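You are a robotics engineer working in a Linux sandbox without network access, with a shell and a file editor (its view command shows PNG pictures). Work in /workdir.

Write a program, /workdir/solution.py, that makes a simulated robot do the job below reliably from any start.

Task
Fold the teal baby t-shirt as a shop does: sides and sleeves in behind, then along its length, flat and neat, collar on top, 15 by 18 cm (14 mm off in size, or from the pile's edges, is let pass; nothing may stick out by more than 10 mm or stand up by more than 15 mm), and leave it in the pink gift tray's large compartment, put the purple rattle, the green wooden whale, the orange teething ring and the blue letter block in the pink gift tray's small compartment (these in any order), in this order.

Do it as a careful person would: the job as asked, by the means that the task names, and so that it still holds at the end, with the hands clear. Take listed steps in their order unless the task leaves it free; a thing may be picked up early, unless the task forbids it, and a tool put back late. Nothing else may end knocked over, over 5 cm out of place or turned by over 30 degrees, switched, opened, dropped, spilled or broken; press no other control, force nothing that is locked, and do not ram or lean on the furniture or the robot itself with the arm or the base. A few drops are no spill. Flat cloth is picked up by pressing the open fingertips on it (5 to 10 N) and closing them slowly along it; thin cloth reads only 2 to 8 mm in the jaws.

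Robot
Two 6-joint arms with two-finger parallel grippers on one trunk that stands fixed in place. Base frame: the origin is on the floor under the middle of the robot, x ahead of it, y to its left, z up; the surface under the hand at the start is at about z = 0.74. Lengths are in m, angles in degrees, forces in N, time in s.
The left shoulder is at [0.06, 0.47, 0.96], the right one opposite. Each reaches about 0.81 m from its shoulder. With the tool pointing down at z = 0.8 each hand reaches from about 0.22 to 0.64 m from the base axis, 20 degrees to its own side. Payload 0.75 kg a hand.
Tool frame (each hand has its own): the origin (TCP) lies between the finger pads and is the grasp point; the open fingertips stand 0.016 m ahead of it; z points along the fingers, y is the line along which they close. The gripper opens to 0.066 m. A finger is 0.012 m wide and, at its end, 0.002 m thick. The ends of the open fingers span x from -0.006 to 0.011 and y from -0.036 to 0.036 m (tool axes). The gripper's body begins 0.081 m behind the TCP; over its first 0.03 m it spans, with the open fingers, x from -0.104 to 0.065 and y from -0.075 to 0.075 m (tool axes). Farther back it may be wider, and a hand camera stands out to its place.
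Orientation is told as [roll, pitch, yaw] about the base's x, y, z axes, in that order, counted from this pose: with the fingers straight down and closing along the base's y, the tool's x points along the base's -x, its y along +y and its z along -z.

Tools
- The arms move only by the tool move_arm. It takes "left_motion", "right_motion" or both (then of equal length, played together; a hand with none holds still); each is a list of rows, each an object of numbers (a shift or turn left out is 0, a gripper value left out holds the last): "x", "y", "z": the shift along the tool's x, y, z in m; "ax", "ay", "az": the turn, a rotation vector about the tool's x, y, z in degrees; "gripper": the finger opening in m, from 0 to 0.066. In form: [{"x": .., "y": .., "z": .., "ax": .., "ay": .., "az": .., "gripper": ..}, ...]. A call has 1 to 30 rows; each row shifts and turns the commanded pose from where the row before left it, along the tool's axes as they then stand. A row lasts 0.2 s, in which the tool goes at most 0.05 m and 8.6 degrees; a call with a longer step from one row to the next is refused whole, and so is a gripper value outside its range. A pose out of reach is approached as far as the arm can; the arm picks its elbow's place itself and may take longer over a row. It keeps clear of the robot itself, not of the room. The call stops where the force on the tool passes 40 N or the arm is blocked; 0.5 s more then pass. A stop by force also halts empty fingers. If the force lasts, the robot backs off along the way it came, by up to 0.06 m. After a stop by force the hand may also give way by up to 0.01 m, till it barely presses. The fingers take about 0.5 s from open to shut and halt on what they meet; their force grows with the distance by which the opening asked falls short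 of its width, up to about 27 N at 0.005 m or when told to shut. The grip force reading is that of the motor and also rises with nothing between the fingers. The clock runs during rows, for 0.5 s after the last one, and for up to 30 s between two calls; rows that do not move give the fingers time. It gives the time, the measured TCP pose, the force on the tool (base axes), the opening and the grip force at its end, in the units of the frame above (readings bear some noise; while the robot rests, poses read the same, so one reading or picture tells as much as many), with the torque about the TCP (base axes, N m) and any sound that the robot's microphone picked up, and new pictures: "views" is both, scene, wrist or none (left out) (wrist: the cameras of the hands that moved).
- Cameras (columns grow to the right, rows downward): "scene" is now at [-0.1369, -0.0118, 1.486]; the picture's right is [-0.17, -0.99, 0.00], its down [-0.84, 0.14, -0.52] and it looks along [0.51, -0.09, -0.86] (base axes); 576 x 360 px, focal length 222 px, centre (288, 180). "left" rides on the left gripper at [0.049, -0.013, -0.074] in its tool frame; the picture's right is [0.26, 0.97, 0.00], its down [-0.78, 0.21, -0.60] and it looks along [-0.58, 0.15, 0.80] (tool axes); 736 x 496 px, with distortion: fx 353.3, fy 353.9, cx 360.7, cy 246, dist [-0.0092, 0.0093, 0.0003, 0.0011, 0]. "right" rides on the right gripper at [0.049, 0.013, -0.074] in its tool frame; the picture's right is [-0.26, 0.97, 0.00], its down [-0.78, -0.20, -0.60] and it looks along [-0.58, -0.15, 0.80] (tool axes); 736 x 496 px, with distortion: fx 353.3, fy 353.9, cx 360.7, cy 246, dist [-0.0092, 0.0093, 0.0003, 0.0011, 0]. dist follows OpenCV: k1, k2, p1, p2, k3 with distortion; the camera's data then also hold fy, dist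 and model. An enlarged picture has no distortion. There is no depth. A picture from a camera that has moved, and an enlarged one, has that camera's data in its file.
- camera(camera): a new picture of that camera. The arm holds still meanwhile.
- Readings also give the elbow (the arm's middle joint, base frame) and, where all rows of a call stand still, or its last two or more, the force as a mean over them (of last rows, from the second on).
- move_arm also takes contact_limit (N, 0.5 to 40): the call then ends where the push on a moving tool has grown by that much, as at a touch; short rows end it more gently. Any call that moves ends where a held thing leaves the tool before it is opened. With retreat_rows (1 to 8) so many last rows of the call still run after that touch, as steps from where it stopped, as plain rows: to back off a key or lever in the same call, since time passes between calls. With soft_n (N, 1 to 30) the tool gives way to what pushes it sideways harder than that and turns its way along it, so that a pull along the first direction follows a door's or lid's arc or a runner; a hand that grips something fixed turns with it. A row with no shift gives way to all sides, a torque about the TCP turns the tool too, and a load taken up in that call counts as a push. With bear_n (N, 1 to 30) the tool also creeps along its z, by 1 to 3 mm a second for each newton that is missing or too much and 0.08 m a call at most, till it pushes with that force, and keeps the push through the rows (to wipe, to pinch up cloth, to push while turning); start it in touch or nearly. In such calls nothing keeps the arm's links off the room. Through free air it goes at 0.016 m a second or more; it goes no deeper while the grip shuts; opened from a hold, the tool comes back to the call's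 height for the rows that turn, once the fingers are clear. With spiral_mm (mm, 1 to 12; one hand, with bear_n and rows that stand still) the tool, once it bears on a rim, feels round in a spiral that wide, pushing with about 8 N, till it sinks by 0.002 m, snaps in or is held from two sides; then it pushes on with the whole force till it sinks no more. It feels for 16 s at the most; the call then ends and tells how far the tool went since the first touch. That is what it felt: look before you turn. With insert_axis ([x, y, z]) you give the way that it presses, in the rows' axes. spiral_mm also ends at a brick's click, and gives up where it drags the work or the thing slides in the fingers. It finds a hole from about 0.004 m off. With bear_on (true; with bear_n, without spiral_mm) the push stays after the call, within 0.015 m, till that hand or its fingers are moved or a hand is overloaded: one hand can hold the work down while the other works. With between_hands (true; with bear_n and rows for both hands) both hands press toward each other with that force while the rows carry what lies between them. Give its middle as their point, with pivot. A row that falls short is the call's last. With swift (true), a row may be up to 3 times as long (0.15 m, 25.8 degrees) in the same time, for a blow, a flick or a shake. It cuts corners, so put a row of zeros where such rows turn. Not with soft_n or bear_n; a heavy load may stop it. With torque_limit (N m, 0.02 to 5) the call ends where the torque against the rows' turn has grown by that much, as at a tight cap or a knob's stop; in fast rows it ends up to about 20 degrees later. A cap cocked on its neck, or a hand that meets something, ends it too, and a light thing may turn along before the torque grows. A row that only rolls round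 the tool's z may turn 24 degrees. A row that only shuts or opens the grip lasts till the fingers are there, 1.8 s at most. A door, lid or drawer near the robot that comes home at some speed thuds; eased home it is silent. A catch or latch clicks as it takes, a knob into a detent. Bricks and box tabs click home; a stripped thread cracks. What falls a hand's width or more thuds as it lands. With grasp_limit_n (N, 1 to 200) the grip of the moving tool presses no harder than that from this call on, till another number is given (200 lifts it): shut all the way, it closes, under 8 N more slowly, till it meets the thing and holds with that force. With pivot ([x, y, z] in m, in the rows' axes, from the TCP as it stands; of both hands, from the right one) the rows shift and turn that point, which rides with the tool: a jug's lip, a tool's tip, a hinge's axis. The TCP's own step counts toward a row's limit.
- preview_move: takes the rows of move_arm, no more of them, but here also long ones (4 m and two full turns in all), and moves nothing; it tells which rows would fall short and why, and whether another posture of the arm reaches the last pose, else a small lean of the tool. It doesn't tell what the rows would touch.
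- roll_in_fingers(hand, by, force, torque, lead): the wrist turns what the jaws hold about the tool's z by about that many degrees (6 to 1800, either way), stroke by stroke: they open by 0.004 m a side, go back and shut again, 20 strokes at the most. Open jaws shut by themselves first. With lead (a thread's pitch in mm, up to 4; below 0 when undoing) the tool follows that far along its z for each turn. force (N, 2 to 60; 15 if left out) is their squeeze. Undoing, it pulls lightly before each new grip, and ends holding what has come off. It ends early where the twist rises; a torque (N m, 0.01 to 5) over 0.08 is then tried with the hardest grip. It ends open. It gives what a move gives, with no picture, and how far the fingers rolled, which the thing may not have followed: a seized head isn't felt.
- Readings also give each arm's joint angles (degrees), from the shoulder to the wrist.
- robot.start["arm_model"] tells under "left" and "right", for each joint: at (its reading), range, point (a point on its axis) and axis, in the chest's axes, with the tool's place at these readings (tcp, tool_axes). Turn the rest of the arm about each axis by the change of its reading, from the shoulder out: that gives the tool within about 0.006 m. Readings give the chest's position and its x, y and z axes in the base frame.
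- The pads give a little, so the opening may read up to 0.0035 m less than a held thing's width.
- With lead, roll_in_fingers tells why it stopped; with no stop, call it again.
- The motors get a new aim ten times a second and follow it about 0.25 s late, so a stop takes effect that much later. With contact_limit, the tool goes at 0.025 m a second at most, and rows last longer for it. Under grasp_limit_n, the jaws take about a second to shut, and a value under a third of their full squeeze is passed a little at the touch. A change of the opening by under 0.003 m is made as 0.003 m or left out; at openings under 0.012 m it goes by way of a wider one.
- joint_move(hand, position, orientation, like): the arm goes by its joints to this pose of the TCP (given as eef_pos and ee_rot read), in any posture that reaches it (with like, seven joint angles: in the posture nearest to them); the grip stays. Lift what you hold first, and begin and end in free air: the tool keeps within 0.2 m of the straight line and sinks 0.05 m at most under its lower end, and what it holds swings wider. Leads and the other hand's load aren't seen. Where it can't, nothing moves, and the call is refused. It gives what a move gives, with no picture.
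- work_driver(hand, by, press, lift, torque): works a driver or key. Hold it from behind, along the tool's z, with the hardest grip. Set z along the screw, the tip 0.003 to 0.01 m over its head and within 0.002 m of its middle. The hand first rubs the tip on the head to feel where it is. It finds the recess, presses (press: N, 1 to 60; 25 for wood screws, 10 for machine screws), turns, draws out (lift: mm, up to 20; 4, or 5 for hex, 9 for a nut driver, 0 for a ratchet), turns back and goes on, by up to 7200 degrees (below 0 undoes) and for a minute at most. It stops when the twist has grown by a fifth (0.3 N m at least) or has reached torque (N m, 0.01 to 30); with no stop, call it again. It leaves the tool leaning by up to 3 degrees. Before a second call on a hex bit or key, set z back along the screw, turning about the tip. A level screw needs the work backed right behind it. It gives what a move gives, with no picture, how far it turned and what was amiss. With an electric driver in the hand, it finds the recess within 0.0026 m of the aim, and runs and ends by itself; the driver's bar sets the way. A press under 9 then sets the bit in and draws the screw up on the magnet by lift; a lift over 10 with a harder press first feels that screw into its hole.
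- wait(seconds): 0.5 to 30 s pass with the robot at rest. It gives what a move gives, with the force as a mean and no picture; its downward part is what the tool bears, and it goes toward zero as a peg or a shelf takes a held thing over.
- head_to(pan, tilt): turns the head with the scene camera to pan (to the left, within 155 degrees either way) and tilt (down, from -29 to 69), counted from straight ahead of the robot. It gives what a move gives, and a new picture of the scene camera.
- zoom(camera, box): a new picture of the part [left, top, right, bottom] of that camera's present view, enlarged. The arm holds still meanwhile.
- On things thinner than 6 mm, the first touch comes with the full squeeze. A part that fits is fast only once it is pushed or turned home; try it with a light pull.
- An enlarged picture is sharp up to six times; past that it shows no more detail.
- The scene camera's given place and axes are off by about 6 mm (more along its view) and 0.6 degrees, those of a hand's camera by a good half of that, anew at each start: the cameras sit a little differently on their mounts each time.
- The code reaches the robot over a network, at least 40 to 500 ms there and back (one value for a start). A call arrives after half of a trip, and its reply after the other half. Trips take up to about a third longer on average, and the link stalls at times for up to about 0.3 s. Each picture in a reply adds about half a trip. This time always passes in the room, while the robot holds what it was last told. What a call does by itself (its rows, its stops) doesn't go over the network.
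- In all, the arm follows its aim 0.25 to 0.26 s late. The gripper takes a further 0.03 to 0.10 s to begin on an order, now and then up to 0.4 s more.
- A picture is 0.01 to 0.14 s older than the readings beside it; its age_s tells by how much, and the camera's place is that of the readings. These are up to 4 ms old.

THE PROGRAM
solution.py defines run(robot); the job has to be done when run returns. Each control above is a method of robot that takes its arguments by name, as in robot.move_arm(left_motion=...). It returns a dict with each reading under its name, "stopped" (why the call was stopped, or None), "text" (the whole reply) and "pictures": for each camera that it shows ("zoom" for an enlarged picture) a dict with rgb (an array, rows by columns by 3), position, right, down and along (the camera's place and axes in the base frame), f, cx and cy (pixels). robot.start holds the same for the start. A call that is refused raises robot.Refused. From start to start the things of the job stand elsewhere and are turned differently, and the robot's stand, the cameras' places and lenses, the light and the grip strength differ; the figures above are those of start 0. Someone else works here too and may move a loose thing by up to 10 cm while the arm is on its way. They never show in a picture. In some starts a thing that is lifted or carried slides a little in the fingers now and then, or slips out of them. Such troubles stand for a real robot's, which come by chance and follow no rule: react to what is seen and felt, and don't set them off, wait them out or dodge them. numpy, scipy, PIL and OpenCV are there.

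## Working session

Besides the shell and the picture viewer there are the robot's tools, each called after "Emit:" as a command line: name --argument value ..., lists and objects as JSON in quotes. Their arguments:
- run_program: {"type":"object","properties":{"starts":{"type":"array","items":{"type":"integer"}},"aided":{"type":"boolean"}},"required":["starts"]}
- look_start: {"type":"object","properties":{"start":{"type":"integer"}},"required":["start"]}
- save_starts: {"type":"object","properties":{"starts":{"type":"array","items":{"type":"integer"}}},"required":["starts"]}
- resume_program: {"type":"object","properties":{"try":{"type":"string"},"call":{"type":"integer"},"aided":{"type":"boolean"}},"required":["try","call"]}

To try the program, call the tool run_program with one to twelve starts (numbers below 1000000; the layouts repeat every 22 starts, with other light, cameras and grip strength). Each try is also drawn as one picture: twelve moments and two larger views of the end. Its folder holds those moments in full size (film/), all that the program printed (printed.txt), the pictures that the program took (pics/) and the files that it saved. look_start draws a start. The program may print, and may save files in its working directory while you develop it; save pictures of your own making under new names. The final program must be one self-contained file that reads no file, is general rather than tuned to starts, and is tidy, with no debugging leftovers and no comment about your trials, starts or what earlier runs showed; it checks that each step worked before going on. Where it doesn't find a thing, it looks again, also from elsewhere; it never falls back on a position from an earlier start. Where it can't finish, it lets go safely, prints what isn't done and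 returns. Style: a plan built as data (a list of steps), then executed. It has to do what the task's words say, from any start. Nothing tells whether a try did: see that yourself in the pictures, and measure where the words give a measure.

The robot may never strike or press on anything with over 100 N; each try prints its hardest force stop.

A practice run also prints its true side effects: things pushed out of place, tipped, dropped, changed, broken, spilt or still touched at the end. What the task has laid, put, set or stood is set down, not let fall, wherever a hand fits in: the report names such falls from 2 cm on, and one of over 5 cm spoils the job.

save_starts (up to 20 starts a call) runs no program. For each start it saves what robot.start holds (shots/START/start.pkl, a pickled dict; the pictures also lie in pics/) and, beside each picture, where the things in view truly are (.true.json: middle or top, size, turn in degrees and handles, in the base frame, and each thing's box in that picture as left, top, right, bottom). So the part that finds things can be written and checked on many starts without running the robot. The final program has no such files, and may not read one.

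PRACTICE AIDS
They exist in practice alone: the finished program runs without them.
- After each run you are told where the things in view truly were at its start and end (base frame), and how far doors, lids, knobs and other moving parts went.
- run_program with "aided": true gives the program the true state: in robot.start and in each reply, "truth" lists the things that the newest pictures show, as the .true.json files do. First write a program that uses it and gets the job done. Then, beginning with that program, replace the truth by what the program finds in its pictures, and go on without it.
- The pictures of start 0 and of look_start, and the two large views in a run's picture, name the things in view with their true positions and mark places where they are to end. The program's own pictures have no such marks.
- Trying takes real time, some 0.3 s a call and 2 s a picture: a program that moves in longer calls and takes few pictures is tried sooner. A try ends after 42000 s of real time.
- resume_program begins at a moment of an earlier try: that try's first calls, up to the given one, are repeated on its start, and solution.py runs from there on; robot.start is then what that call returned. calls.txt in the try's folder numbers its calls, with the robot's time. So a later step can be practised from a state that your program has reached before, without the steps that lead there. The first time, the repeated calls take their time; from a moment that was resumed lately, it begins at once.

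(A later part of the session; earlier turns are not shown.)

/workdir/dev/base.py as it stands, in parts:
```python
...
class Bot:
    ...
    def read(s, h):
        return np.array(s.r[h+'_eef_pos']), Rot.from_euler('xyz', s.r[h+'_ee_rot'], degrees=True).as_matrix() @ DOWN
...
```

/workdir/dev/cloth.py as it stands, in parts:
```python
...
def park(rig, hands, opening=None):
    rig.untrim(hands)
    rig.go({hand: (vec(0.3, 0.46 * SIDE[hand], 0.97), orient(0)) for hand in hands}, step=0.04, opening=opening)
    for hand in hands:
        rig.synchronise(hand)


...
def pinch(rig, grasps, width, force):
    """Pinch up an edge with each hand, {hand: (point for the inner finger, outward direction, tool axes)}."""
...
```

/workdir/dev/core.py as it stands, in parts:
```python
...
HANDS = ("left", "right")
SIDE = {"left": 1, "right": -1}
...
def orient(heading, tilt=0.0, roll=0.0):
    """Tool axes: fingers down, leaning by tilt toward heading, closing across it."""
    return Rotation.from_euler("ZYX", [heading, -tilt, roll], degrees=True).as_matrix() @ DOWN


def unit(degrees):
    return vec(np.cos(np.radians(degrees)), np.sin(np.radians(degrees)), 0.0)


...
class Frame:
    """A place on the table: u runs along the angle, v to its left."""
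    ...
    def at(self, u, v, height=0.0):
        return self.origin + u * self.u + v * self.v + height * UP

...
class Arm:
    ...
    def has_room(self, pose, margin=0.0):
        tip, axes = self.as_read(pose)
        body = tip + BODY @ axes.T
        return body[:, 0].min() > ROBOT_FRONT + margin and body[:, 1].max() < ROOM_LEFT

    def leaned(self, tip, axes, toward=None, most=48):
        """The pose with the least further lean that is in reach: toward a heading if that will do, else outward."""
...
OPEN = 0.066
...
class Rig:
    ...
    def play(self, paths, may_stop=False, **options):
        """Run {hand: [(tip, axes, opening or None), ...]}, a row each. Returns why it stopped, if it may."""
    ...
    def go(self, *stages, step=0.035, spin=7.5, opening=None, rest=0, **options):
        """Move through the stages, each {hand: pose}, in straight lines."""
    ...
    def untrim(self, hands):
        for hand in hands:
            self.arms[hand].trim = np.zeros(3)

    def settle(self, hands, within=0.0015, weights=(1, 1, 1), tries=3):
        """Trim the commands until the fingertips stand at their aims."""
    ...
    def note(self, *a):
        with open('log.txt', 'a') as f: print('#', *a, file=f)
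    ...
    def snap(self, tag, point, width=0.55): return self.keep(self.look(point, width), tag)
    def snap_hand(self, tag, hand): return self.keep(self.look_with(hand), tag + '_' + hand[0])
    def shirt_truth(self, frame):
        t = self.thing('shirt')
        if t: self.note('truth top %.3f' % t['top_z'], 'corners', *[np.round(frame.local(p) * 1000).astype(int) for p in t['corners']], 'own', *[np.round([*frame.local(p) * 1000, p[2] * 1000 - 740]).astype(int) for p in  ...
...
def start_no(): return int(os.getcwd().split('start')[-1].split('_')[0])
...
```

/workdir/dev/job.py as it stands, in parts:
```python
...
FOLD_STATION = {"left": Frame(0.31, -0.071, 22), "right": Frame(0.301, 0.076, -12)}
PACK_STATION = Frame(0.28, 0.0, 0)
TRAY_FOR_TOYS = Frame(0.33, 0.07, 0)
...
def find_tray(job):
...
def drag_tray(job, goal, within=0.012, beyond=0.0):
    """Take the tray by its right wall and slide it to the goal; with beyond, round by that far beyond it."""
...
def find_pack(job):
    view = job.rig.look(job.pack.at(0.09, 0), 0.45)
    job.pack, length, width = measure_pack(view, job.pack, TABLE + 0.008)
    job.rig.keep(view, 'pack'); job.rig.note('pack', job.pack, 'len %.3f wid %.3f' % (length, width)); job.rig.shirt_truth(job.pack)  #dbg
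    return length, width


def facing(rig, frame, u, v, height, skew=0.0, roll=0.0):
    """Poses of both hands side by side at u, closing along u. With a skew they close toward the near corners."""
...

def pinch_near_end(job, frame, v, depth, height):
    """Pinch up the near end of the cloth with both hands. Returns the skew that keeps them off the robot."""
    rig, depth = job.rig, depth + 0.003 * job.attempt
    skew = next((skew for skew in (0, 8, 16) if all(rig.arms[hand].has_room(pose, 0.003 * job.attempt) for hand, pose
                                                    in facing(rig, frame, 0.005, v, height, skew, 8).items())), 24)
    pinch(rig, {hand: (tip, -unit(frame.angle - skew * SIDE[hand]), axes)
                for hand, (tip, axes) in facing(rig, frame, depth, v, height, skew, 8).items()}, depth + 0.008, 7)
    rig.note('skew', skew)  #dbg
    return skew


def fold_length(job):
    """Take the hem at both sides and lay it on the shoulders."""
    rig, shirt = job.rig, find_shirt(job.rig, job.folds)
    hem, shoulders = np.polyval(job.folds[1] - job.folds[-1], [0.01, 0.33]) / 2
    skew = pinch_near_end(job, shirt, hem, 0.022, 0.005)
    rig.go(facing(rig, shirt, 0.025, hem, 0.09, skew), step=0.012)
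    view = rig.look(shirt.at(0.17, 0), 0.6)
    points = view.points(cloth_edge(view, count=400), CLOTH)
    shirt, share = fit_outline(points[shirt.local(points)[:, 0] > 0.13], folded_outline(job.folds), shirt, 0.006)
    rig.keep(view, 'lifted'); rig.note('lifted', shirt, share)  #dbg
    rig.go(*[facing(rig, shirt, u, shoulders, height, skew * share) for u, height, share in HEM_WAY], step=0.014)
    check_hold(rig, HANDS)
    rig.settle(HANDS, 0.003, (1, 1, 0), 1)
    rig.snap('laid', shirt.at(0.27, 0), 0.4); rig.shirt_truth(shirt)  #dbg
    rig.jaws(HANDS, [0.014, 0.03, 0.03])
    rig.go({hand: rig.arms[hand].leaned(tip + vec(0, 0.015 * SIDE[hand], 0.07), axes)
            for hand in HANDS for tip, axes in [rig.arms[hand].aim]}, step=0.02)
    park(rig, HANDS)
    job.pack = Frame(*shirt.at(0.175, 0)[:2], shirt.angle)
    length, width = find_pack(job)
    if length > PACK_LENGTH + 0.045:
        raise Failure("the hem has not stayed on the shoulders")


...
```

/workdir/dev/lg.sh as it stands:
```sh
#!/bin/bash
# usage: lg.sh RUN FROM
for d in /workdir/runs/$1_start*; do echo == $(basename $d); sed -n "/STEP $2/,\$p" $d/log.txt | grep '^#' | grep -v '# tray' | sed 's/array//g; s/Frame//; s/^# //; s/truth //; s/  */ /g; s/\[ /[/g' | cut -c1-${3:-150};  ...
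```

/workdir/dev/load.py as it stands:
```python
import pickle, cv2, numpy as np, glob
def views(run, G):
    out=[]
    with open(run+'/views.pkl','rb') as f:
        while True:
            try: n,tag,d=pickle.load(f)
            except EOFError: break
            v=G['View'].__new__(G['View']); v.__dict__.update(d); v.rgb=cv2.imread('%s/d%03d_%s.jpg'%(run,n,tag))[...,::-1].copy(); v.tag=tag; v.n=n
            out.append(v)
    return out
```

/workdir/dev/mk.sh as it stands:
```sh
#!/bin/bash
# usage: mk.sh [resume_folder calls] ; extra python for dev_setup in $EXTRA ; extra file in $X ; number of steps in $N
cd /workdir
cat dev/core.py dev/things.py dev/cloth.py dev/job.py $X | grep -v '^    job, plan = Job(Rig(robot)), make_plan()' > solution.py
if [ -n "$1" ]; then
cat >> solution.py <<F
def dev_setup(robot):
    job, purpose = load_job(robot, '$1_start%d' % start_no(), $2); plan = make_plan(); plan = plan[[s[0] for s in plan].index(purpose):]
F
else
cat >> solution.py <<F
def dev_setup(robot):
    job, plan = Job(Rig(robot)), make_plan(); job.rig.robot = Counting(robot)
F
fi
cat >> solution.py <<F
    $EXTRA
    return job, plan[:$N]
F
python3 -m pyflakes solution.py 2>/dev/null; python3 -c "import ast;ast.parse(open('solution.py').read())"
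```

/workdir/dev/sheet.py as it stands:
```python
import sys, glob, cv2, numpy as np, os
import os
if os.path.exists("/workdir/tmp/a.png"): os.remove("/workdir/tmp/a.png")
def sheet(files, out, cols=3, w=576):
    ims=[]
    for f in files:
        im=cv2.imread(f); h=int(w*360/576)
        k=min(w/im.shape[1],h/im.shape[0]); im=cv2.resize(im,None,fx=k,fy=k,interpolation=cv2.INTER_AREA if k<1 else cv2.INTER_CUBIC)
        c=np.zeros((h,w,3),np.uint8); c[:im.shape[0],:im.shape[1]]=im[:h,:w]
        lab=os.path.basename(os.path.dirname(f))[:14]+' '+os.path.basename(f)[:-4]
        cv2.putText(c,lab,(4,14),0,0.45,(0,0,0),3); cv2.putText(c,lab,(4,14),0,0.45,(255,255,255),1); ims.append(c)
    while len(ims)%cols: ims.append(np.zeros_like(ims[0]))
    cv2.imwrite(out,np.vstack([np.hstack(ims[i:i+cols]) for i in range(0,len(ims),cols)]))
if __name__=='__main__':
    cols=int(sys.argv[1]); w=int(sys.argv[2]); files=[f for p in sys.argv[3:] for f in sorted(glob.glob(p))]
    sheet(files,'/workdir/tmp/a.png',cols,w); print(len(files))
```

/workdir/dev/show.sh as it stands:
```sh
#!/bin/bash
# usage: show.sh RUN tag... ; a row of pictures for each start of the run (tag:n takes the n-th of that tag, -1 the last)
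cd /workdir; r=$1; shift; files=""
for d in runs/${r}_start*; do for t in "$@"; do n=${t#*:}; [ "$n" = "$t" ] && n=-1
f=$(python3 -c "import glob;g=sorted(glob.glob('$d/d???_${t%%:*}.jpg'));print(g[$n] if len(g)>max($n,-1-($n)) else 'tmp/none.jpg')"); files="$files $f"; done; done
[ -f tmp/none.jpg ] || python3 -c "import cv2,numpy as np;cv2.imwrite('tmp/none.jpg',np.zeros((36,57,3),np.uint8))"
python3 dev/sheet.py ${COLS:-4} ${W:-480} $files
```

```bash
cd /workdir && ls runs/*/frames.pkl; python3 dev/hm.py 025_start27 027_start27
```

```text
runs/025_start27/frames.pkl
runs/027_start27/frames.pkl
runs/027_start34/frames.pkl
runs/028_start27/frames.pkl
runs/028_start34/frames.pkl
runs/029_start27/frames.pkl
/025_start27 st pct [29. 32. 33. 34.] profile [-1, -1, -1, -1, -1, -1, -1, -1, -1, -1, -1, -1, -1, -1, 33, 32, 32, 31, 27, 17]
/025_start27 pt pct [23. 26. 30. 30.] profile [-1, -1, -1, -1, -1, -1, -1, -1, -1, -1, -1, -1, -1, -1, 28, 27, 27, 38, 28, 18]
/027_start27 top pct [18. 34. 42. 48.] profile [-1, -2, 0, 10, 26, 22, 25, 28, 32, 34, 38, 39, 40, 44, 41, 39, 41, 37, 37, 10]
```

View /workdir/tmp/a.png

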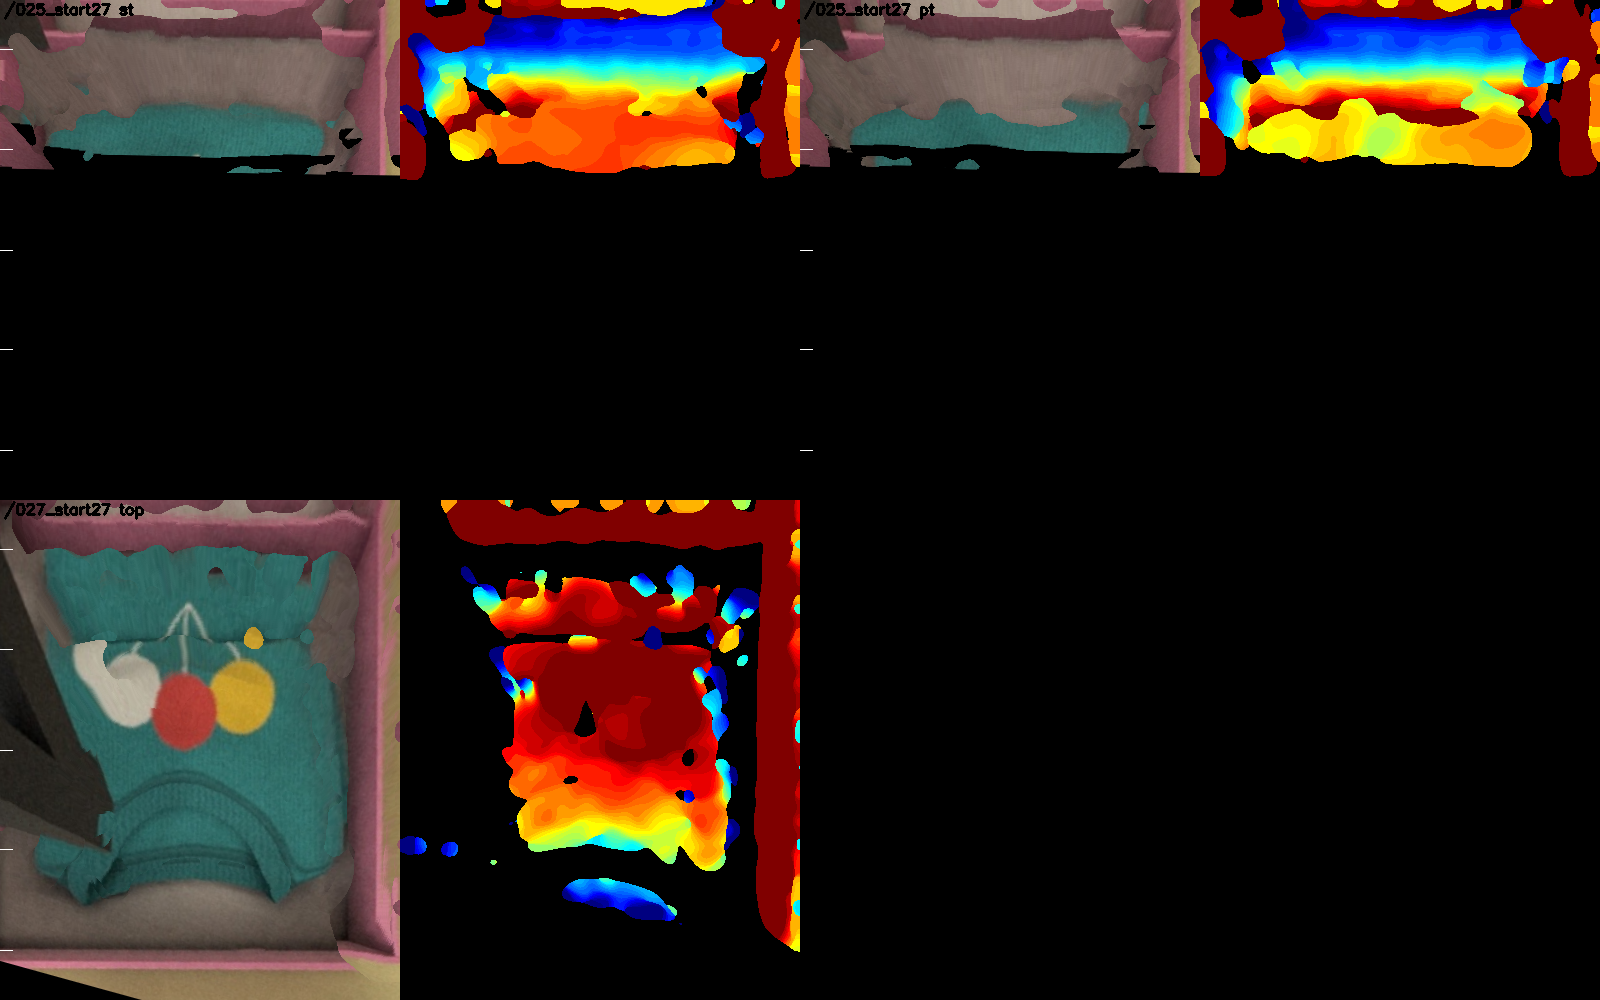

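```bash
cd /workdir && python3 - <<'E'
s=open('dev/job.py').read()
s=s.replace("PACK_STATION = Frame(0.28, 0.0, 0)","PACK_STATION = Frame(0.268, 0.0, 0)")
a=s.index("def pinch_near_end"); b=s.index("def fold_length")
s=s[:a]+'''def pinch_near_end(job, frame, v, depth, height, stances):
    """Pinch up the near end of the cloth with both hands, in the first (skew, roll) that keeps them off the robot."""
    rig, depth = job.rig, depth + 0.003 * job.attempt
    for skew, roll in stances:
        if all(rig.arms[hand].has_room(pose, 0.003 * job.attempt)
               for hand, pose in facing(rig, frame, depth / 2 - 0.005, v, height, skew, roll).items()):
            break
    pinch(rig, {hand: (tip, -unit(frame.angle - skew * SIDE[hand]), axes)
                for hand, (tip, axes) in facing(rig, frame, depth, v, height, skew, roll).items()}, depth + 0.008, 7)
    rig.note('skew', skew, roll)  #dbg
    return skew


'''+s[b:]
s=s.replace("skew = pinch_near_end(job, shirt, hem, 0.022, 0.005)","skew = pinch_near_end(job, shirt, hem, 0.022, 0.005, [(0, 8), (8, 8), (16, 8), (24, 8)])")
open('dev/job.py','w').write(s)
E
cat > dev/x1.py <<'E'

def tr(rig, tag, frame, at=None, width=0.4):
    rig.snap(tag, frame.at(0.09, 0) if at is None else at, width); rig.note(tag); rig.shirt_truth(frame)

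def top_views(rig, tray, tag):
    for u, v in ((-0.13, -0.04), (-0.13, 0.01), (-0.08, 0.0)):
        rig.go({'right': rig.arms['right'].leaned(tray.at(u, v, 0.15), orient(tray.angle, -5))}, step=0.04, rest=1, opening=OPEN); rig.snap_hand(tag, 'right')
    park(rig, ['right'])
    with open('frames.pkl', 'ab') as f: pickle.dump((tag, *tray.origin[:2], tray.angle), f)

def lay_in(job):
    rig = job.rig
    P = VARIANTS[start_no() % 2]; rig.note(P)
    length, _ = find_pack(job)
    drag_tray(job, Frame(*job.pack.at(length + 0.113, 0)[:2], job.pack.angle), 0.008, 0.025)
    find_pack(job)
    pack, tray, depth = job.pack, job.tray, P['depth']
    skew = pinch_near_end(job, pack, 0, depth, 0.008, [(0, 5), (0, 2), (0, -1), (8, 0), (16, 0)])
    H = P['H']; S = -22
    rig.go(facing(rig, pack, 0.02, 0, 0.045, skew), facing(rig, pack, 0.07, 0, H + 0.012), facing(rig, tray, -0.13, 0, H + 0.006),
           facing(rig, tray, -0.06, 0, H, S / 3), facing(rig, tray, 0.0, 0, 0.062, S * 2 / 3), step=0.012)
    tr(rig, 'rim', tray, tray.at(-0.08, 0))
    end = P['end']
    rig.go(facing(rig, tray, 0.035, 0, 0.037, S), facing(rig, tray, end, 0, 0.02, S), step=0.012)
    rig.settle(HANDS, 0.003, (1, 1, 0), 1)
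    tr(rig, 'in', tray, tray.at(0, 0))
    rig.play({h: [(*facing(rig, tray, end + o / 2 * P['follow'], 0, 0.02 + o * 0.2, S)[h], o) for o in (0.014, 0.024, 0.032, 0.032)] for h in HANDS})
    rig.untrim(HANDS)
    rig.go(facing(rig, tray, end + 0.016 * P['follow'], 0, 0.075, S), facing(rig, tray, 0.05, 0, 0.13, S), step=0.012)
    park(rig, HANDS)
    tr(rig, 'done', tray, tray.at(0, 0), 0.35)
    top_views(rig, tray, 'top')
    find_tray(job)

VARIANTS = {0: dict(depth=0.018, H=0.085, follow=0.6, end=0.062),
            1: dict(depth=0.024, H=0.085, follow=0.3, end=0.062)}
ATTEMPTS = 2
E
X=dev/x1.py N=7 EXTRA='pass' dev/mk.sh
```

```text
(no output)
```

Emit:
run_program --starts '[2,7]' --aided true

```text
start 2: the program ran to its end; ended at 331 s after 215 calls; force stops 0; side effects: none; picture: runs/030_start2/film.png
truly, at the start (base frame, m): pink gift tray's large compartment top [0.517, -0.375, 0.744], turned -70.0 degrees; teal baby t-shirt middle [0.46, 0.01, 0.742], its own corners (two of the hem, then the upper outer ends) [[0.277, -0.123, 0.742], [0.279, 0.146, 0.745], [0.549, 0.218, 0.743], [0.546, -0.2, 0.743]], the middle of its top edge [0.62, 0.009, 0.742], 100% lying open; purple rattle middle [0.405, 0.293, 0.756], turned -153.0 degrees; pink gift tray's small compartment top [0.673, -0.318, 0.744], turned -70.0 degrees; green wooden whale middle [0.647, 0.409, 0.75], turned -99.0 degrees; orange teething ring middle [0.633, 0.252, 0.748], turned 97.0 degrees; blue letter block middle [0.381, 0.468, 0.758], turned 141.0 degrees
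truly, at the end (base frame, m): pink gift tray's large compartment top [0.541, 0.016, 0.744], turned -87.0 degrees; teal baby t-shirt middle [0.537, 0.012, 0.757], its own corners (two of the hem, then the upper outer ends) [[0.463, -0.029, 0.754], [0.449, 0.04, 0.753], [0.533, -0.038, 0.758], [0.51, 0.068, 0.753]], the middle of its top edge [0.452, 0.001, 0.751], 27% lying open; purple rattle middle [0.405, 0.293, 0.756], turned -153.0 degrees; pink gift tray's small compartment top [0.707, 0.024, 0.744], turned -87.0 degrees; green wooden whale middle [0.647, 0.409, 0.75], turned -99.0 degrees; orange teething ring middle [0.528, 0.331, 0.748], turned 117.0 degrees; blue letter block middle [0.381, 0.468, 0.758], turned 141.0 degrees; blue marble box middle [0.34, -0.755, 0.758], turned -85.0 degrees; green puzzle box middle [0.44, -0.755, 0.758], turned -93.0 degrees; orange jacks box middle [0.54, -0.765, 0.755], turned -83.0 degrees
Done.

start 7: the program ran to its end; ended at 277 s after 195 calls; force stops 0; side effects: none; picture: runs/030_start7/film.png
truly, at the start (base frame, m): pink gift tray's large compartment top [0.426, -0.319, 0.744], turned -100.0 degrees; teal baby t-shirt middle [0.432, 0.022, 0.742], its own corners (two of the hem, then the upper outer ends) [[0.241, -0.1, 0.742], [0.259, 0.168, 0.745], [0.533, 0.224, 0.743], [0.505, -0.193, 0.743]], the middle of its top edge [0.592, 0.011, 0.742], 100% lying open; purple rattle middle [0.317, 0.301, 0.756], turned -83.0 degrees; pink gift tray's small compartment top [0.59, -0.349, 0.744], turned -100.0 degrees; green wooden whale middle [0.488, 0.393, 0.75], turned 81.0 degrees; orange teething ring middle [0.408, 0.258, 0.748], turned -81.0 degrees; blue letter block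 middle [0.399, 0.455, 0.758], turned -31.0 degrees
truly, at the end (base frame, m): teal baby t-shirt middle [0.543, 0.018, 0.758], its own corners (two of the hem, then the upper outer ends) [[0.476, -0.024, 0.761], [0.476, 0.04, 0.769], [0.531, -0.026, 0.757], [0.512, 0.059, 0.753]], the middle of its top edge [0.473, 0.021, 0.788], 23% lying open; purple rattle middle [0.317, 0.301, 0.756], turned -83.0 degrees; pink gift tray's small compartment top [0.744, 0.021, 0.744], turned -90.0 degrees; green wooden whale middle [0.488, 0.393, 0.75], turned 81.0 degrees; orange teething ring middle [0.408, 0.258, 0.748], turned -81.0 degrees; blue letter block middle [0.399, 0.455, 0.758], turned -31.0 degrees; blue marble box middle [0.29, -0.755, 0.758], turned -85.0 degrees; green puzzle box middle [0.39, -0.755, 0.758], turned -93.0 degrees; orange jacks box middle [0.49, -0.765, 0.755], turned -83.0 degrees
Done.
```

```bash
cd /workdir; dev/lg.sh 030 'fold the left'; COLS=4 W=480 dev/show.sh 030 shirt pack:0 shut_l rim in done top_r:0 tray
```

```text
== 030_start2
STEP fold the left side and sleeve in 0
CALL 66
shirt (0.2764, 0.0095, -0.5) 1.0
shirt (0.3061, -0.0674, 21.1) 1.0
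fold 1 (0.2986, -0.0582, 21.9) 1.0 582 (([0.071 , 0.0718]), ([0.02, 0.28]))
wanted [0.066 0.073] lines [0.06775577 0.08182386] tilts [25, 25]
fold 1 (0.2986, -0.0584, 21.9) 1.0 580 (([0.0674, 0.0722]), ([0.02, 0.27]))
wanted [0.066 0.073] lines [0.06652846 0.0819203 ] tilts [25, 25]
fold 1 (0.2960, -0.0606, 22.9) 1.0 460 (([0.0703, 0.0716]), ([0.02, 0.31]))
top 0.767 corners [6 -135] [272 -208] [340 70] [4 69] own [6 -135 2] [12 17 22] [259 -45 24] [272 -208 2] neck [344 0]
STEP fold the right side and sleeve in 0
CALL 100
shirt (0.2965, -0.0601, 22.8) 1.0
shirt (0.3005, 0.0788, -12.9) 1.0
fold 1 (0.3028, 0.0822, -13.8) 1.0 472 (([0.0632, 0.0719]), ([0.02, 0.31]))
fold -1 (0.2976, 0.0822, -14.3) 1.0 375 (([0.0818, 0.0826]), ([0.02, 0.23]))
wanted [0.06881671 0.07408551] lines [0.07209707 0.08069237] tilts [25, 33]
fold -1 (0.2972, 0.0873, -14.5) 1.0 403 (([0.0778, 0.079 ]), ([0.02, 0.3 ]))
wanted [0.06881671 0.07408551] lines [0.06681671 0.07820044] tilts [25, 36]
fold -1 (0.2986, 0.0926, -16.1) 1.0 390 (([0.0656, 0.071 ]), ([0.02, 0.3 ]))
wanted [0.06881671 0.07408551] lines [0.06929624 0.07770375] tilts [25, 36]
fold -1 (0.2970, 0.0987, -17.9) 1.0 751 (([0.0747, 0.0698]), ([0.02, 0.31]))
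top 0.765 corners [344 -63] [337 70] [-1 60] [8 -73] own [7 -23 13] [8 9 23] [259 -47 16] [265 58 25] neck [342 -1]
STEP fold the shirt along its length 0
CALL 137
shirt (0.2977, 0.0987, -18.0) 1.0
skew 0 8
lifted (0.2778, 0.1090, -18.9) 1.0
top 0.782 corners [350 -70] [351 70] [209 78] [206 -63] own [358 -14 23] [359 37 36] [274 -45 13] [292 63 12] neck [357 -1]
pack (0.4700, 0.0535, -23.8) len 0.178 wid 0.153
top 0.780 corners [150 -69] [157 68] [-5 66] [6 -75] own [155 -10 3] [167 31 2] [71 -50 13] [77 58 15] neck [149 1]
STEP bring the folded shirt near 0
CALL 161
pack (0.4702, 0.0536, -23.8) len 0.178 wid 0.153
top 0.780 corners [150 -69] [157 68] [-5 66] [6 -75] own [155 -10 3] [166 31 2] [71 -50 13] [77 58 15] neck [149 1]
pack (0.2622, -0.0028, 3.5) len 0.175 wid 0.148
top 0.773 corners [5 -69] [152 -70] [165 68] [2 72] own [159 -11 2] [172 28 1] [74 -47 12] [84 62 14] neck [154 1]
STEP lay the shirt in the large compartment 0
CALL 173
{'depth': 0.018, 'H': 0.085, 'follow': 0.6, 'end': 0.062}
pack (0.2621, -0.0032, 3.8) len 0.174 wid 0.148
top 0.773 corners [4 -68] [152 -70] [166 67] [3 72] own [160 -11 2] [172 28 1] [74 -47 12] [84 62 14] neck [154 1]
pack (0.2620, -0.0032, 3.8) len 0.174 wid 0.148
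top 0.773 corners [4 -68] [152 -70] [165 67] [3 72] own [160 -11 3] [171 28 1] [74 -47 12] [84 62 14] neck [154 1]
skew 8 0
rim
top 0.802 corners [-127 -66] [-3 -74] [-3 66] [-138 67] own [-106 -32 40] [-109 29 46] [-77 -47 18] [-81 61 12] neck [-135 0]
in
top 0.778 corners [-74 -88] [62 -62] [57 60] [-91 66] own [-83 -39 14] [-94 31 15] [-11 -49 19] [-31 56 12] neck [-94 -9]
done
top 0.779 corners [-80 -85] [54 -66] [54 67] [-96 67] own [-88 -37 14] [-99 33 13] [-18 -49 18] [-37 58 13] neck [-98 -7]
== 030_start7
STEP fold the left side and sleeve in 0
CALL 48
shirt (0.2519, 0.0345, -4.1) 1.0
shirt (0.3051, -0.0597, 19.7) 1.0
fold 1 (0.2909, -0.0472, 19.8) 1.0 576 (([0.066 , 0.0692]), ([0.02, 0.29]))
wanted [0.066 0.073] lines [0.06966047 0.08034029] tilts [25, 23]
fold 1 (0.2893, -0.0489, 20.6) 1.0 470 (([0.0683, 0.0691]), ([0.02, 0.31]))
top 0.761 corners [1 -134] [269 -208] [338 70] [2 69] own [1 -134 2] [7 14 17] [259 -51 21] [269 -208 2] neck [341 1]
STEP fold the right side and sleeve in 0
CALL 83
shirt (0.2899, -0.0484, 20.5) 1.0
shirt (0.3018, 0.0816, -14.4) 1.0
fold 1 (0.3021, 0.0820, -14.1) 1.0 469 (([0.067 , 0.0669]), ([0.02, 0.31]))
fold -1 (0.2939, 0.0797, -16.5) 1.0 368 (([0.074 , 0.0809]), ([0.02, 0.24]))
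wanted [0.06496729 0.076 ] lines [0.06633058 0.08028336] tilts [25, 38]
fold -1 (0.2939, 0.0921, -16.9) 1.0 371 (([0.0703, 0.0753]), ([0.02, 0.22]))
wanted [0.06496729 0.076 ] lines [0.06740072 0.08548462] tilts [25, 37]
fold -1 (0.2951, 0.1007, -18.8) 1.0 363 (([0.07 , 0.0774]), ([0.02, 0.22]))
wanted [0.06496729 0.076 ] lines [0.06680989 0.08459704] tilts [25, 41]
fold -1 (0.2994, 0.1139, -22.7) 0.97 719 (([0.0739, 0.0848]), ([0.02, 0.31]))
top 0.773 corners [327 -90] [335 60] [-1 59] [2 -78] own [8 -22 12] [5 4 16] [257 -52 17] [264 19 33] neck [336 -10]
STEP fold the shirt along its length 0
CALL 120
shirt (0.2995, 0.1138, -22.7) 0.98
skew 24 8
lifted (0.2876, 0.1315, -25.1) 1.0
top 0.772 corners [350 -89] [347 61] [200 54] [202 -89] own [357 -32 12] [359 3 19] [284 -56 13] [294 26 11] neck [357 -4]
pack (0.4550, 0.0337, -23.3) len 0.170 wid 0.157
top 0.772 corners [144 -77] [143 75] [-5 69] [-4 -74] own [152 -20 5] [158 8 2] [78 -43 13] [90 39 13] neck [152 7]
STEP bring the folded shirt near 0
CALL 141
pack (0.4552, 0.0337, -23.4) len 0.170 wid 0.158
top 0.772 corners [144 -77] [143 75] [-5 69] [-4 -74] own [152 -20 5] [157 8 2] [78 -43 13] [90 39 13] neck [151 7]
pack (0.2607, 0.0016, 2.8) len 0.174 wid 0.159
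top 0.771 corners [-6 -68] [143 -80] [150 75] [1 74] own [154 -22 5] [161 8 2] [78 -41 12] [94 42 11] neck [156 5]
STEP lay the shirt in the large compartment 0
CALL 153
{'depth': 0.024, 'H': 0.085, 'follow': 0.3, 'end': 0.062}
pack (0.2608, 0.0015, 2.8) len 0.174 wid 0.159
top 0.771 corners [-6 -68] [143 -80] [150 75] [1 75] own [154 -22 5] [161 8 2] [78 -41 12] [94 42 11] neck [156 5]
pack (0.2607, 0.0016, 2.8) len 0.174 wid 0.159
top 0.771 corners [-6 -68] [143 -80] [150 75] [1 74] own [154 -22 5] [161 8 2] [78 -41 12] [94 42 11] neck [156 5]
skew 8 0
rim
top 0.815 corners [-116 -77] [-6 -63] [-7 69] [-116 75] own [-104 -31 23] [-106 21 17] [-68 -40 62] [-77 45 60] neck [-109 8]
in
top 0.805 corners [-73 -80] [58 -56] [56 60] [-75 68] own [-71 -43 22] [-71 20 31] [-15 -44 17] [-34 40 13] neck [-75 2]
done
top 0.803 corners [-78 -77] [63 -62] [60 69] [-77 71] own [-74 -41 21] [-74 23 29] [-19 -43 17] [-37 42 13] neck [-77 4]
16
```

View /workdir/tmp/a.png

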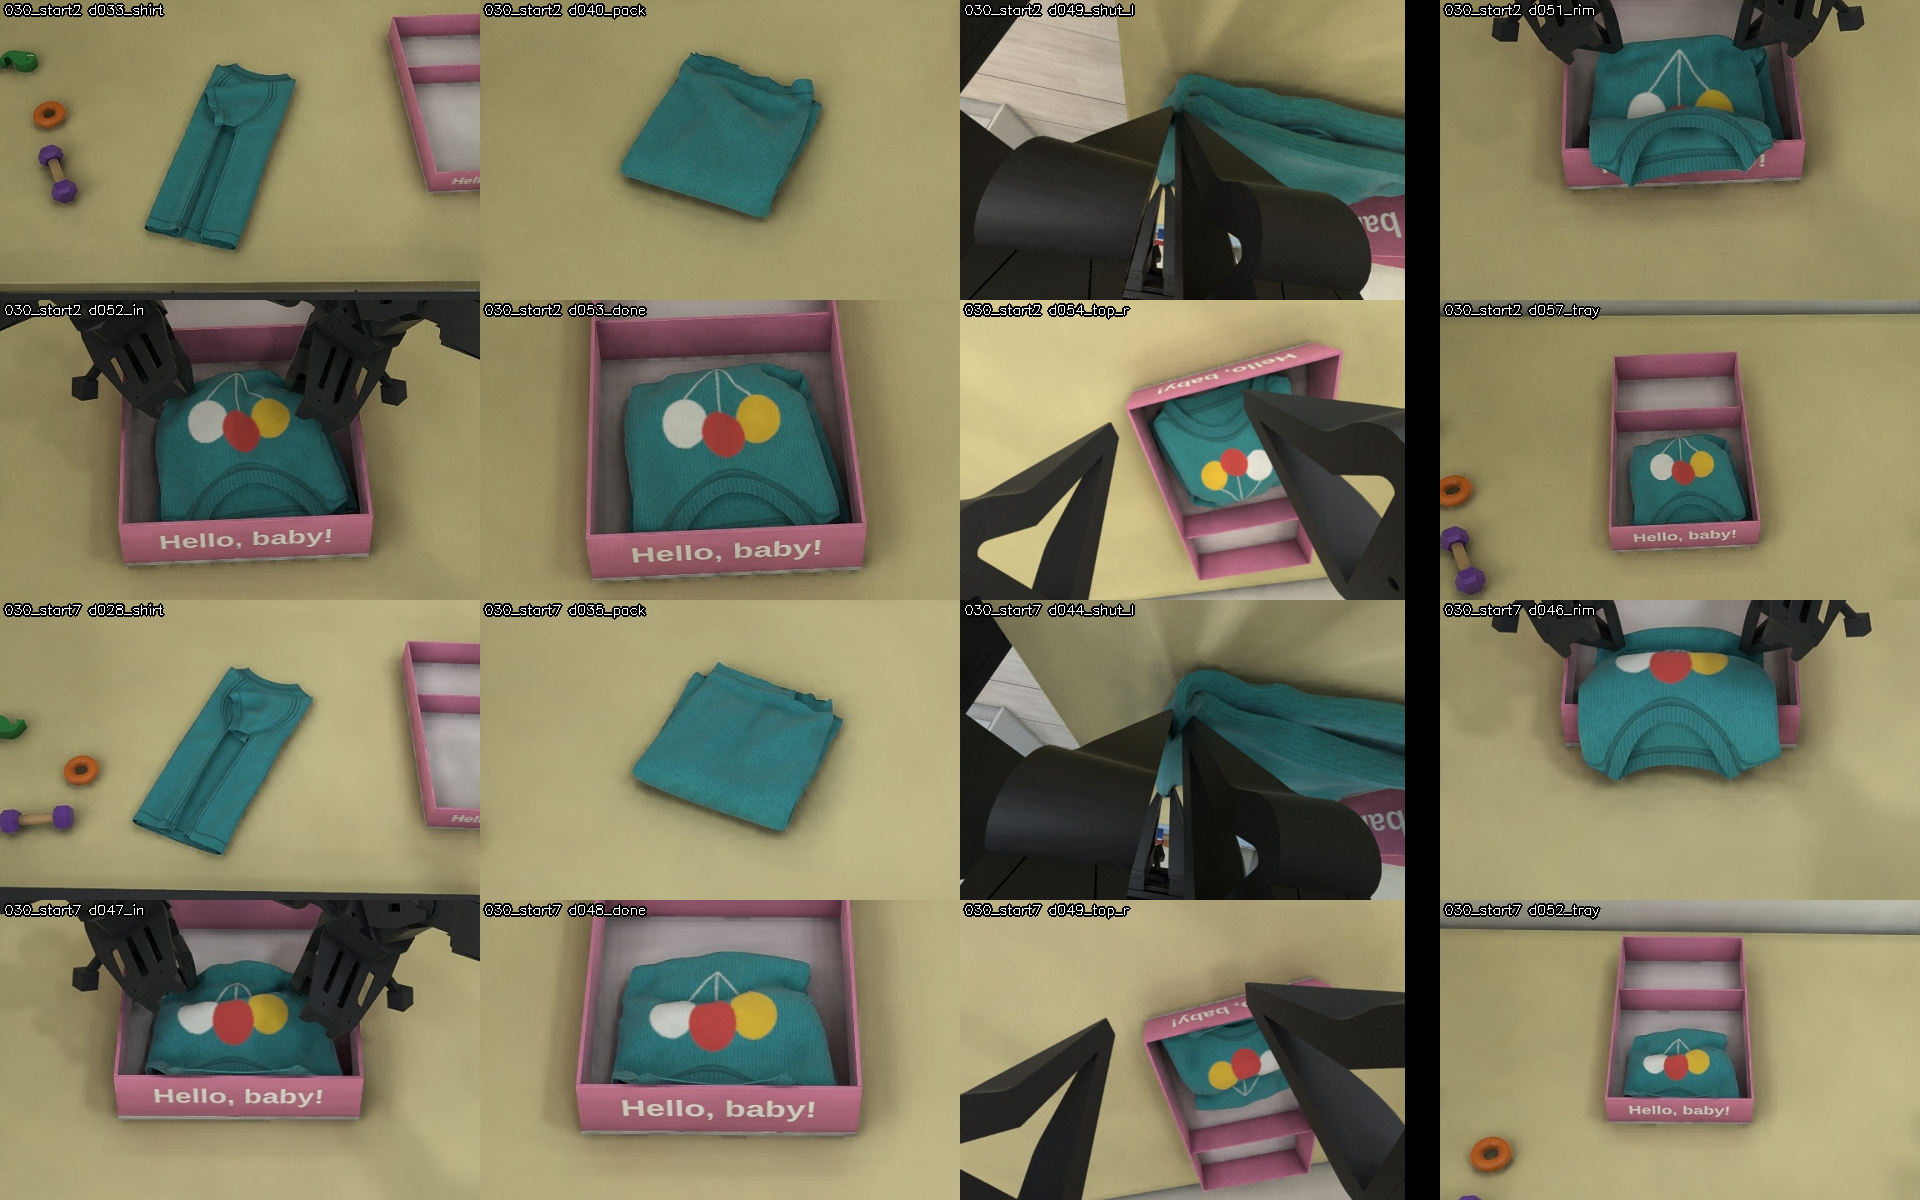

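```bash
cd /workdir && sed -n '/STEP fold the right/,/STEP fold the shirt/p' runs/030_start7/log.txt | tail -22 | cut -c1-200; sed -n '/STEP lay/,$p' runs/030_start7/log.txt | cut -c1-190 | grep -v '^lower\|^park\|^top_v\|^# pack\|^# truth'; COLS=5 W=384 dev/show.sh 030 fold:-4 fold:-3 fold:-2 fold:-1 lifted
```

```text
lower     w554 t125.6 | l [287 -49 752] e[0 1 1] r[1 1 0] F[-4 11  3] o23.0 g0 | r [ 479 -161  751] e[-1  1  0] r[0 0 0] F[1 0 4] o23.2 g0 
press     w568 t127.0 | l [287 -49 744] e[ 2 -1  6] r[1 0 0] F[ 1 -2  8] o22.5 g0 | r [ 479 -161  745] e[2 2 7] r[0 0 0] F[ 4  3 13] o23.5 g1 
press     w577 t128.0 | l [287 -49 744] e[ 4 -3 10] r[0 0 0] F[-6 16 10] o22.3 g0 | r [ 479 -161  745] e[4 4 9] r[ 1 -1  0] F[ 0 -1 12] o23.0 g0 
pinch     w692 t134.9 | l [287 -49 743] e[ 4 -3 10] r[0 0 0] F[-1  3  9] o2.3 g26 | r [ 477 -163  745] e[3 3 9] r[0 0 0] F[-1 -1 14] o2.5 g27 
ease_off  w711 t136.1 | l [286 -44 744] e[ -1   5 -17] r[1 1 0] F[  4 -10  -2] o2.3 g27 | r [ 474 -166  747] e[ -4  -3 -15] r[-1  1  0] F[ 9  7 -4] o2.3 g27 
carry_ove w775 t140.4 | l [310  46 765] e[-1  2 -3] r[1 0 0] F[ 2 -2  3] o2.1 g27 | r [531  19 757] e[-1 -5 -9] r[-1  1  0] F[-10 -13   4] o2.3 g27 
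# fold -1 Frame(0.2939, 0.0797, -16.5) 1.0 368 (array([0.074 , 0.0809]), array([0.02, 0.24]))
# wanted [0.06496729 0.076     ] lines [0.06633058 0.08028336] tilts [25, 38]
fold_side w799 t141.8 | l [305  66 751] e[ -3   4 -11] r[1 1 0] F[ 4 -5 -2] o2.1 g27 | r [531  30 756] e[ 3 -4 -4] r[0 0 0] F[3 4 6] o2.3 g27 
# fold -1 Frame(0.2939, 0.0921, -16.9) 1.0 371 (array([0.0703, 0.0753]), array([0.02, 0.22]))
# wanted [0.06496729 0.076     ] lines [0.06740072 0.08548462] tilts [25, 37]
fold_side w819 t142.9 | l [304  75 748] e[ -3   3 -14] r[1 1 0] F[ 6 -7 -5] o2.1 g27 | r [529  29 755] e[ 4 -6 -5] r[-1  0  0] F[ -9 -13   6] o2.3 g27 
# fold -1 Frame(0.2951, 0.1007, -18.8) 1.0 363 (array([0.07  , 0.0774]), array([0.02, 0.22]))
# wanted [0.06496729 0.076     ] lines [0.06680989 0.08459704] tilts [25, 41]
fold_side w840 t143.9 | l [305  84 750] e[ -3   3 -12] r[1 1 0] F[ 5 -6 -5] o2.1 g27 | r [528  34 756] e[ 4 -4 -4] r[0 0 0] F[3 5 5] o2.3 g27 
fold_side w929 t150.5 | l [306  85 750] e[ -2   3 -12] r[1 1 0] F[-1  1  0] o16.1 g0 | r [526  35 754] e[ 2 -2 -6] r[-1  0  0] F[-2 -4  5] o16.1 g0 
withdraw  w948 t152.0 | l [301  88 833] e[ -7   6 -17] r[2 2 0] F[-1  1 -5] o16.1 g0 | r [521  30 816] e[ -4  -8 -34] r[-3  2  0] F[ 1  0 -5] o16.3 g0 
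withdraw  w948 t153.4 | l [310 223 871] e[ 2  2 -9] r[1 1 0] F[ 6 -4 -2] o16.1 g0 
park      w951 t156.8 | l [298 459 963] e[-2 -1 -7] r[0 2 0] F[ 0  0 -4] o16.1 g0 | r [ 303 -457  964] e[ 3  3 -6] r[0 0 0] F[7 1 1] o16.3 g0 
# fold -1 Frame(0.2994, 0.1139, -22.7) 0.97 719 (array([0.0739, 0.0848]), array([0.02, 0.31]))
# truth top 0.773 corners [327 -90] [335  60] [-1 59] [  2 -78] own [  8 -22  12] [ 5  4 16] [257 -52  17] [264  19  33] neck [336 -10]
# STEP fold the shirt along its length 0
# STEP lay the shirt in the large compartment 0
# CALL 153
# {'depth': 0.024, 'H': 0.085, 'follow': 0.3, 'end': 0.062}
# tray Frame(0.4354, -0.3465, -1.8) 1.0 {'name': "pink gift tray's large compartment", 'top': [0.429, -0.343, 0.744], 'size': [0.184, 0.214], 'yaw': -92.0}
drag_tray w1232 t215.6 | r [ 473 -441  770] e[1 0 0] r[0 0 0] F[2 0 3] o29.7 g0 
drag_tray w1234 t218.1 | r [ 473 -440  768] e[ 1  1 -2] r[0 0 0] F[3 0 4] o2.5 g16 
drag_tray w1239 t224.7 | r [ 630 -178  767] e[  8 -15  -3] r[-1  0 -1] F[11  3  6] o2.8 g16 
drag_tray w1242 t227.2 | r [605 -88 765] e[ 13 -12  -5] r[ 0 -1 -1] F[14  9  3] o2.8 g15 
settle    w1244 t228.0 | r [595 -80 765] e[ 3 -4 -5] r[ 0  0 -2] F[5 1 4] o2.8 g16 
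drag_tray w1248 t229.2 | r [581 -65 763] e[-11  11  -7] r[-1  0  0] F[1 0 2] o23.7 g0 
withdraw  w1249 t230.7 | r [585 -82 814] e[ -7  -6 -36] r[-2  2  0] F[ 2  2 -4] o23.7 g0 
# tray Frame(0.5499, 0.0175, 0.7) 0.98 {'name': "pink gift tray's large compartment", 'top': [0.541, 0.018, 0.744], 'size': [0.184, 0.214], 'yaw': -89.0}
press     w1280 t241.1 | l [268  47 752] e[ 3 -5  8] r[0 0 0] F[-2  5 11] o31.7 g0 | r [274 -41 752] e[4 7 8] r[0 0 0] F[-5 -7 13] o31.5 g0 
press     w1288 t242.1 | l [268  48 752] e[ 5 -8  9] r[ 0 -1 -1] F[-1  2 11] o32.2 g1 | r [273 -42 752] e[ 5 10 10] r[1 0 0] F[ 1  1 12] o31.5 g0 
pinch     w1371 t249.6 | l [270  48 752] e[ 6 -8  9] r[ 0 -1  0] F[ 1 -1  9] o6.7 g13 | r [276 -43 752] e[ 8  9 10] r[ 1 -1 -1] F[ 1  0 12] o7.4 g11 
ease_off  w1386 t251.0 | l [266  53 756] e[ -3   5 -13] r[2 1 0] F[ 0 -4 -5] o6.2 g11 | r [271 -46 757] e[ -5  -3 -14] r[-1  1  0] F[ 3  5 -5] o6.7 g9 
# skew 8 0
lay_in    w1467 t257.5 | l [544  66 792] e[ -6   3 -10] r[ 1  1 -1] F[-12   8   2] o4.8 g27 | r [544 -30 790] e[ -6  -2 -12] r[-1  1  0] F[-13 -10   1] o6.4 g8 
# rim
lay_in    w1502 t259.9 | l [605  56 760] e[-6 -7  0] r[0 1 0] F[-8  4  8] o4.6 g27 | r [610 -24 762] e[-3  2  2] r[0 0 0] F[2 2 7] o6.7 g9 
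settle    w1512 t260.6 | l [608  57 760] e[-3 -6  0] r[ 0  0 -1] F[-15   8   9] o4.6 g27 | r [610 -24 761] e[-2  3  1] r[0 0 0] F[-13  -8  10] o6.4 g8 
# in
lay_in    w1531 t262.1 | l [616  64 761] e[ 0  1 -6] r[ 0  1 -1] F[-15   7   6] o31.5 g0 | r [618 -27 764] e[ 0  0 -2] r[0 0 0] F[3 3 5] o32.4 g0 
lay_in    w1549 t264.6 | l [595  69 835] e[ -4   6 -35] r[2 2 0] F[ 1  0 -6] o31.5 g0 | r [597 -33 836] e[ -4  -6 -34] r[-2  2  0] F[ 4  3 -5] o32.4 g0 
# done
# tray Frame(0.5874, 0.0195, 0.2) 1.0 {'name': "pink gift tray's large compartment", 'top': [0.578, 0.02, 0.744], 'size': [0.184, 0.214], 'yaw': -90.0}
10
```

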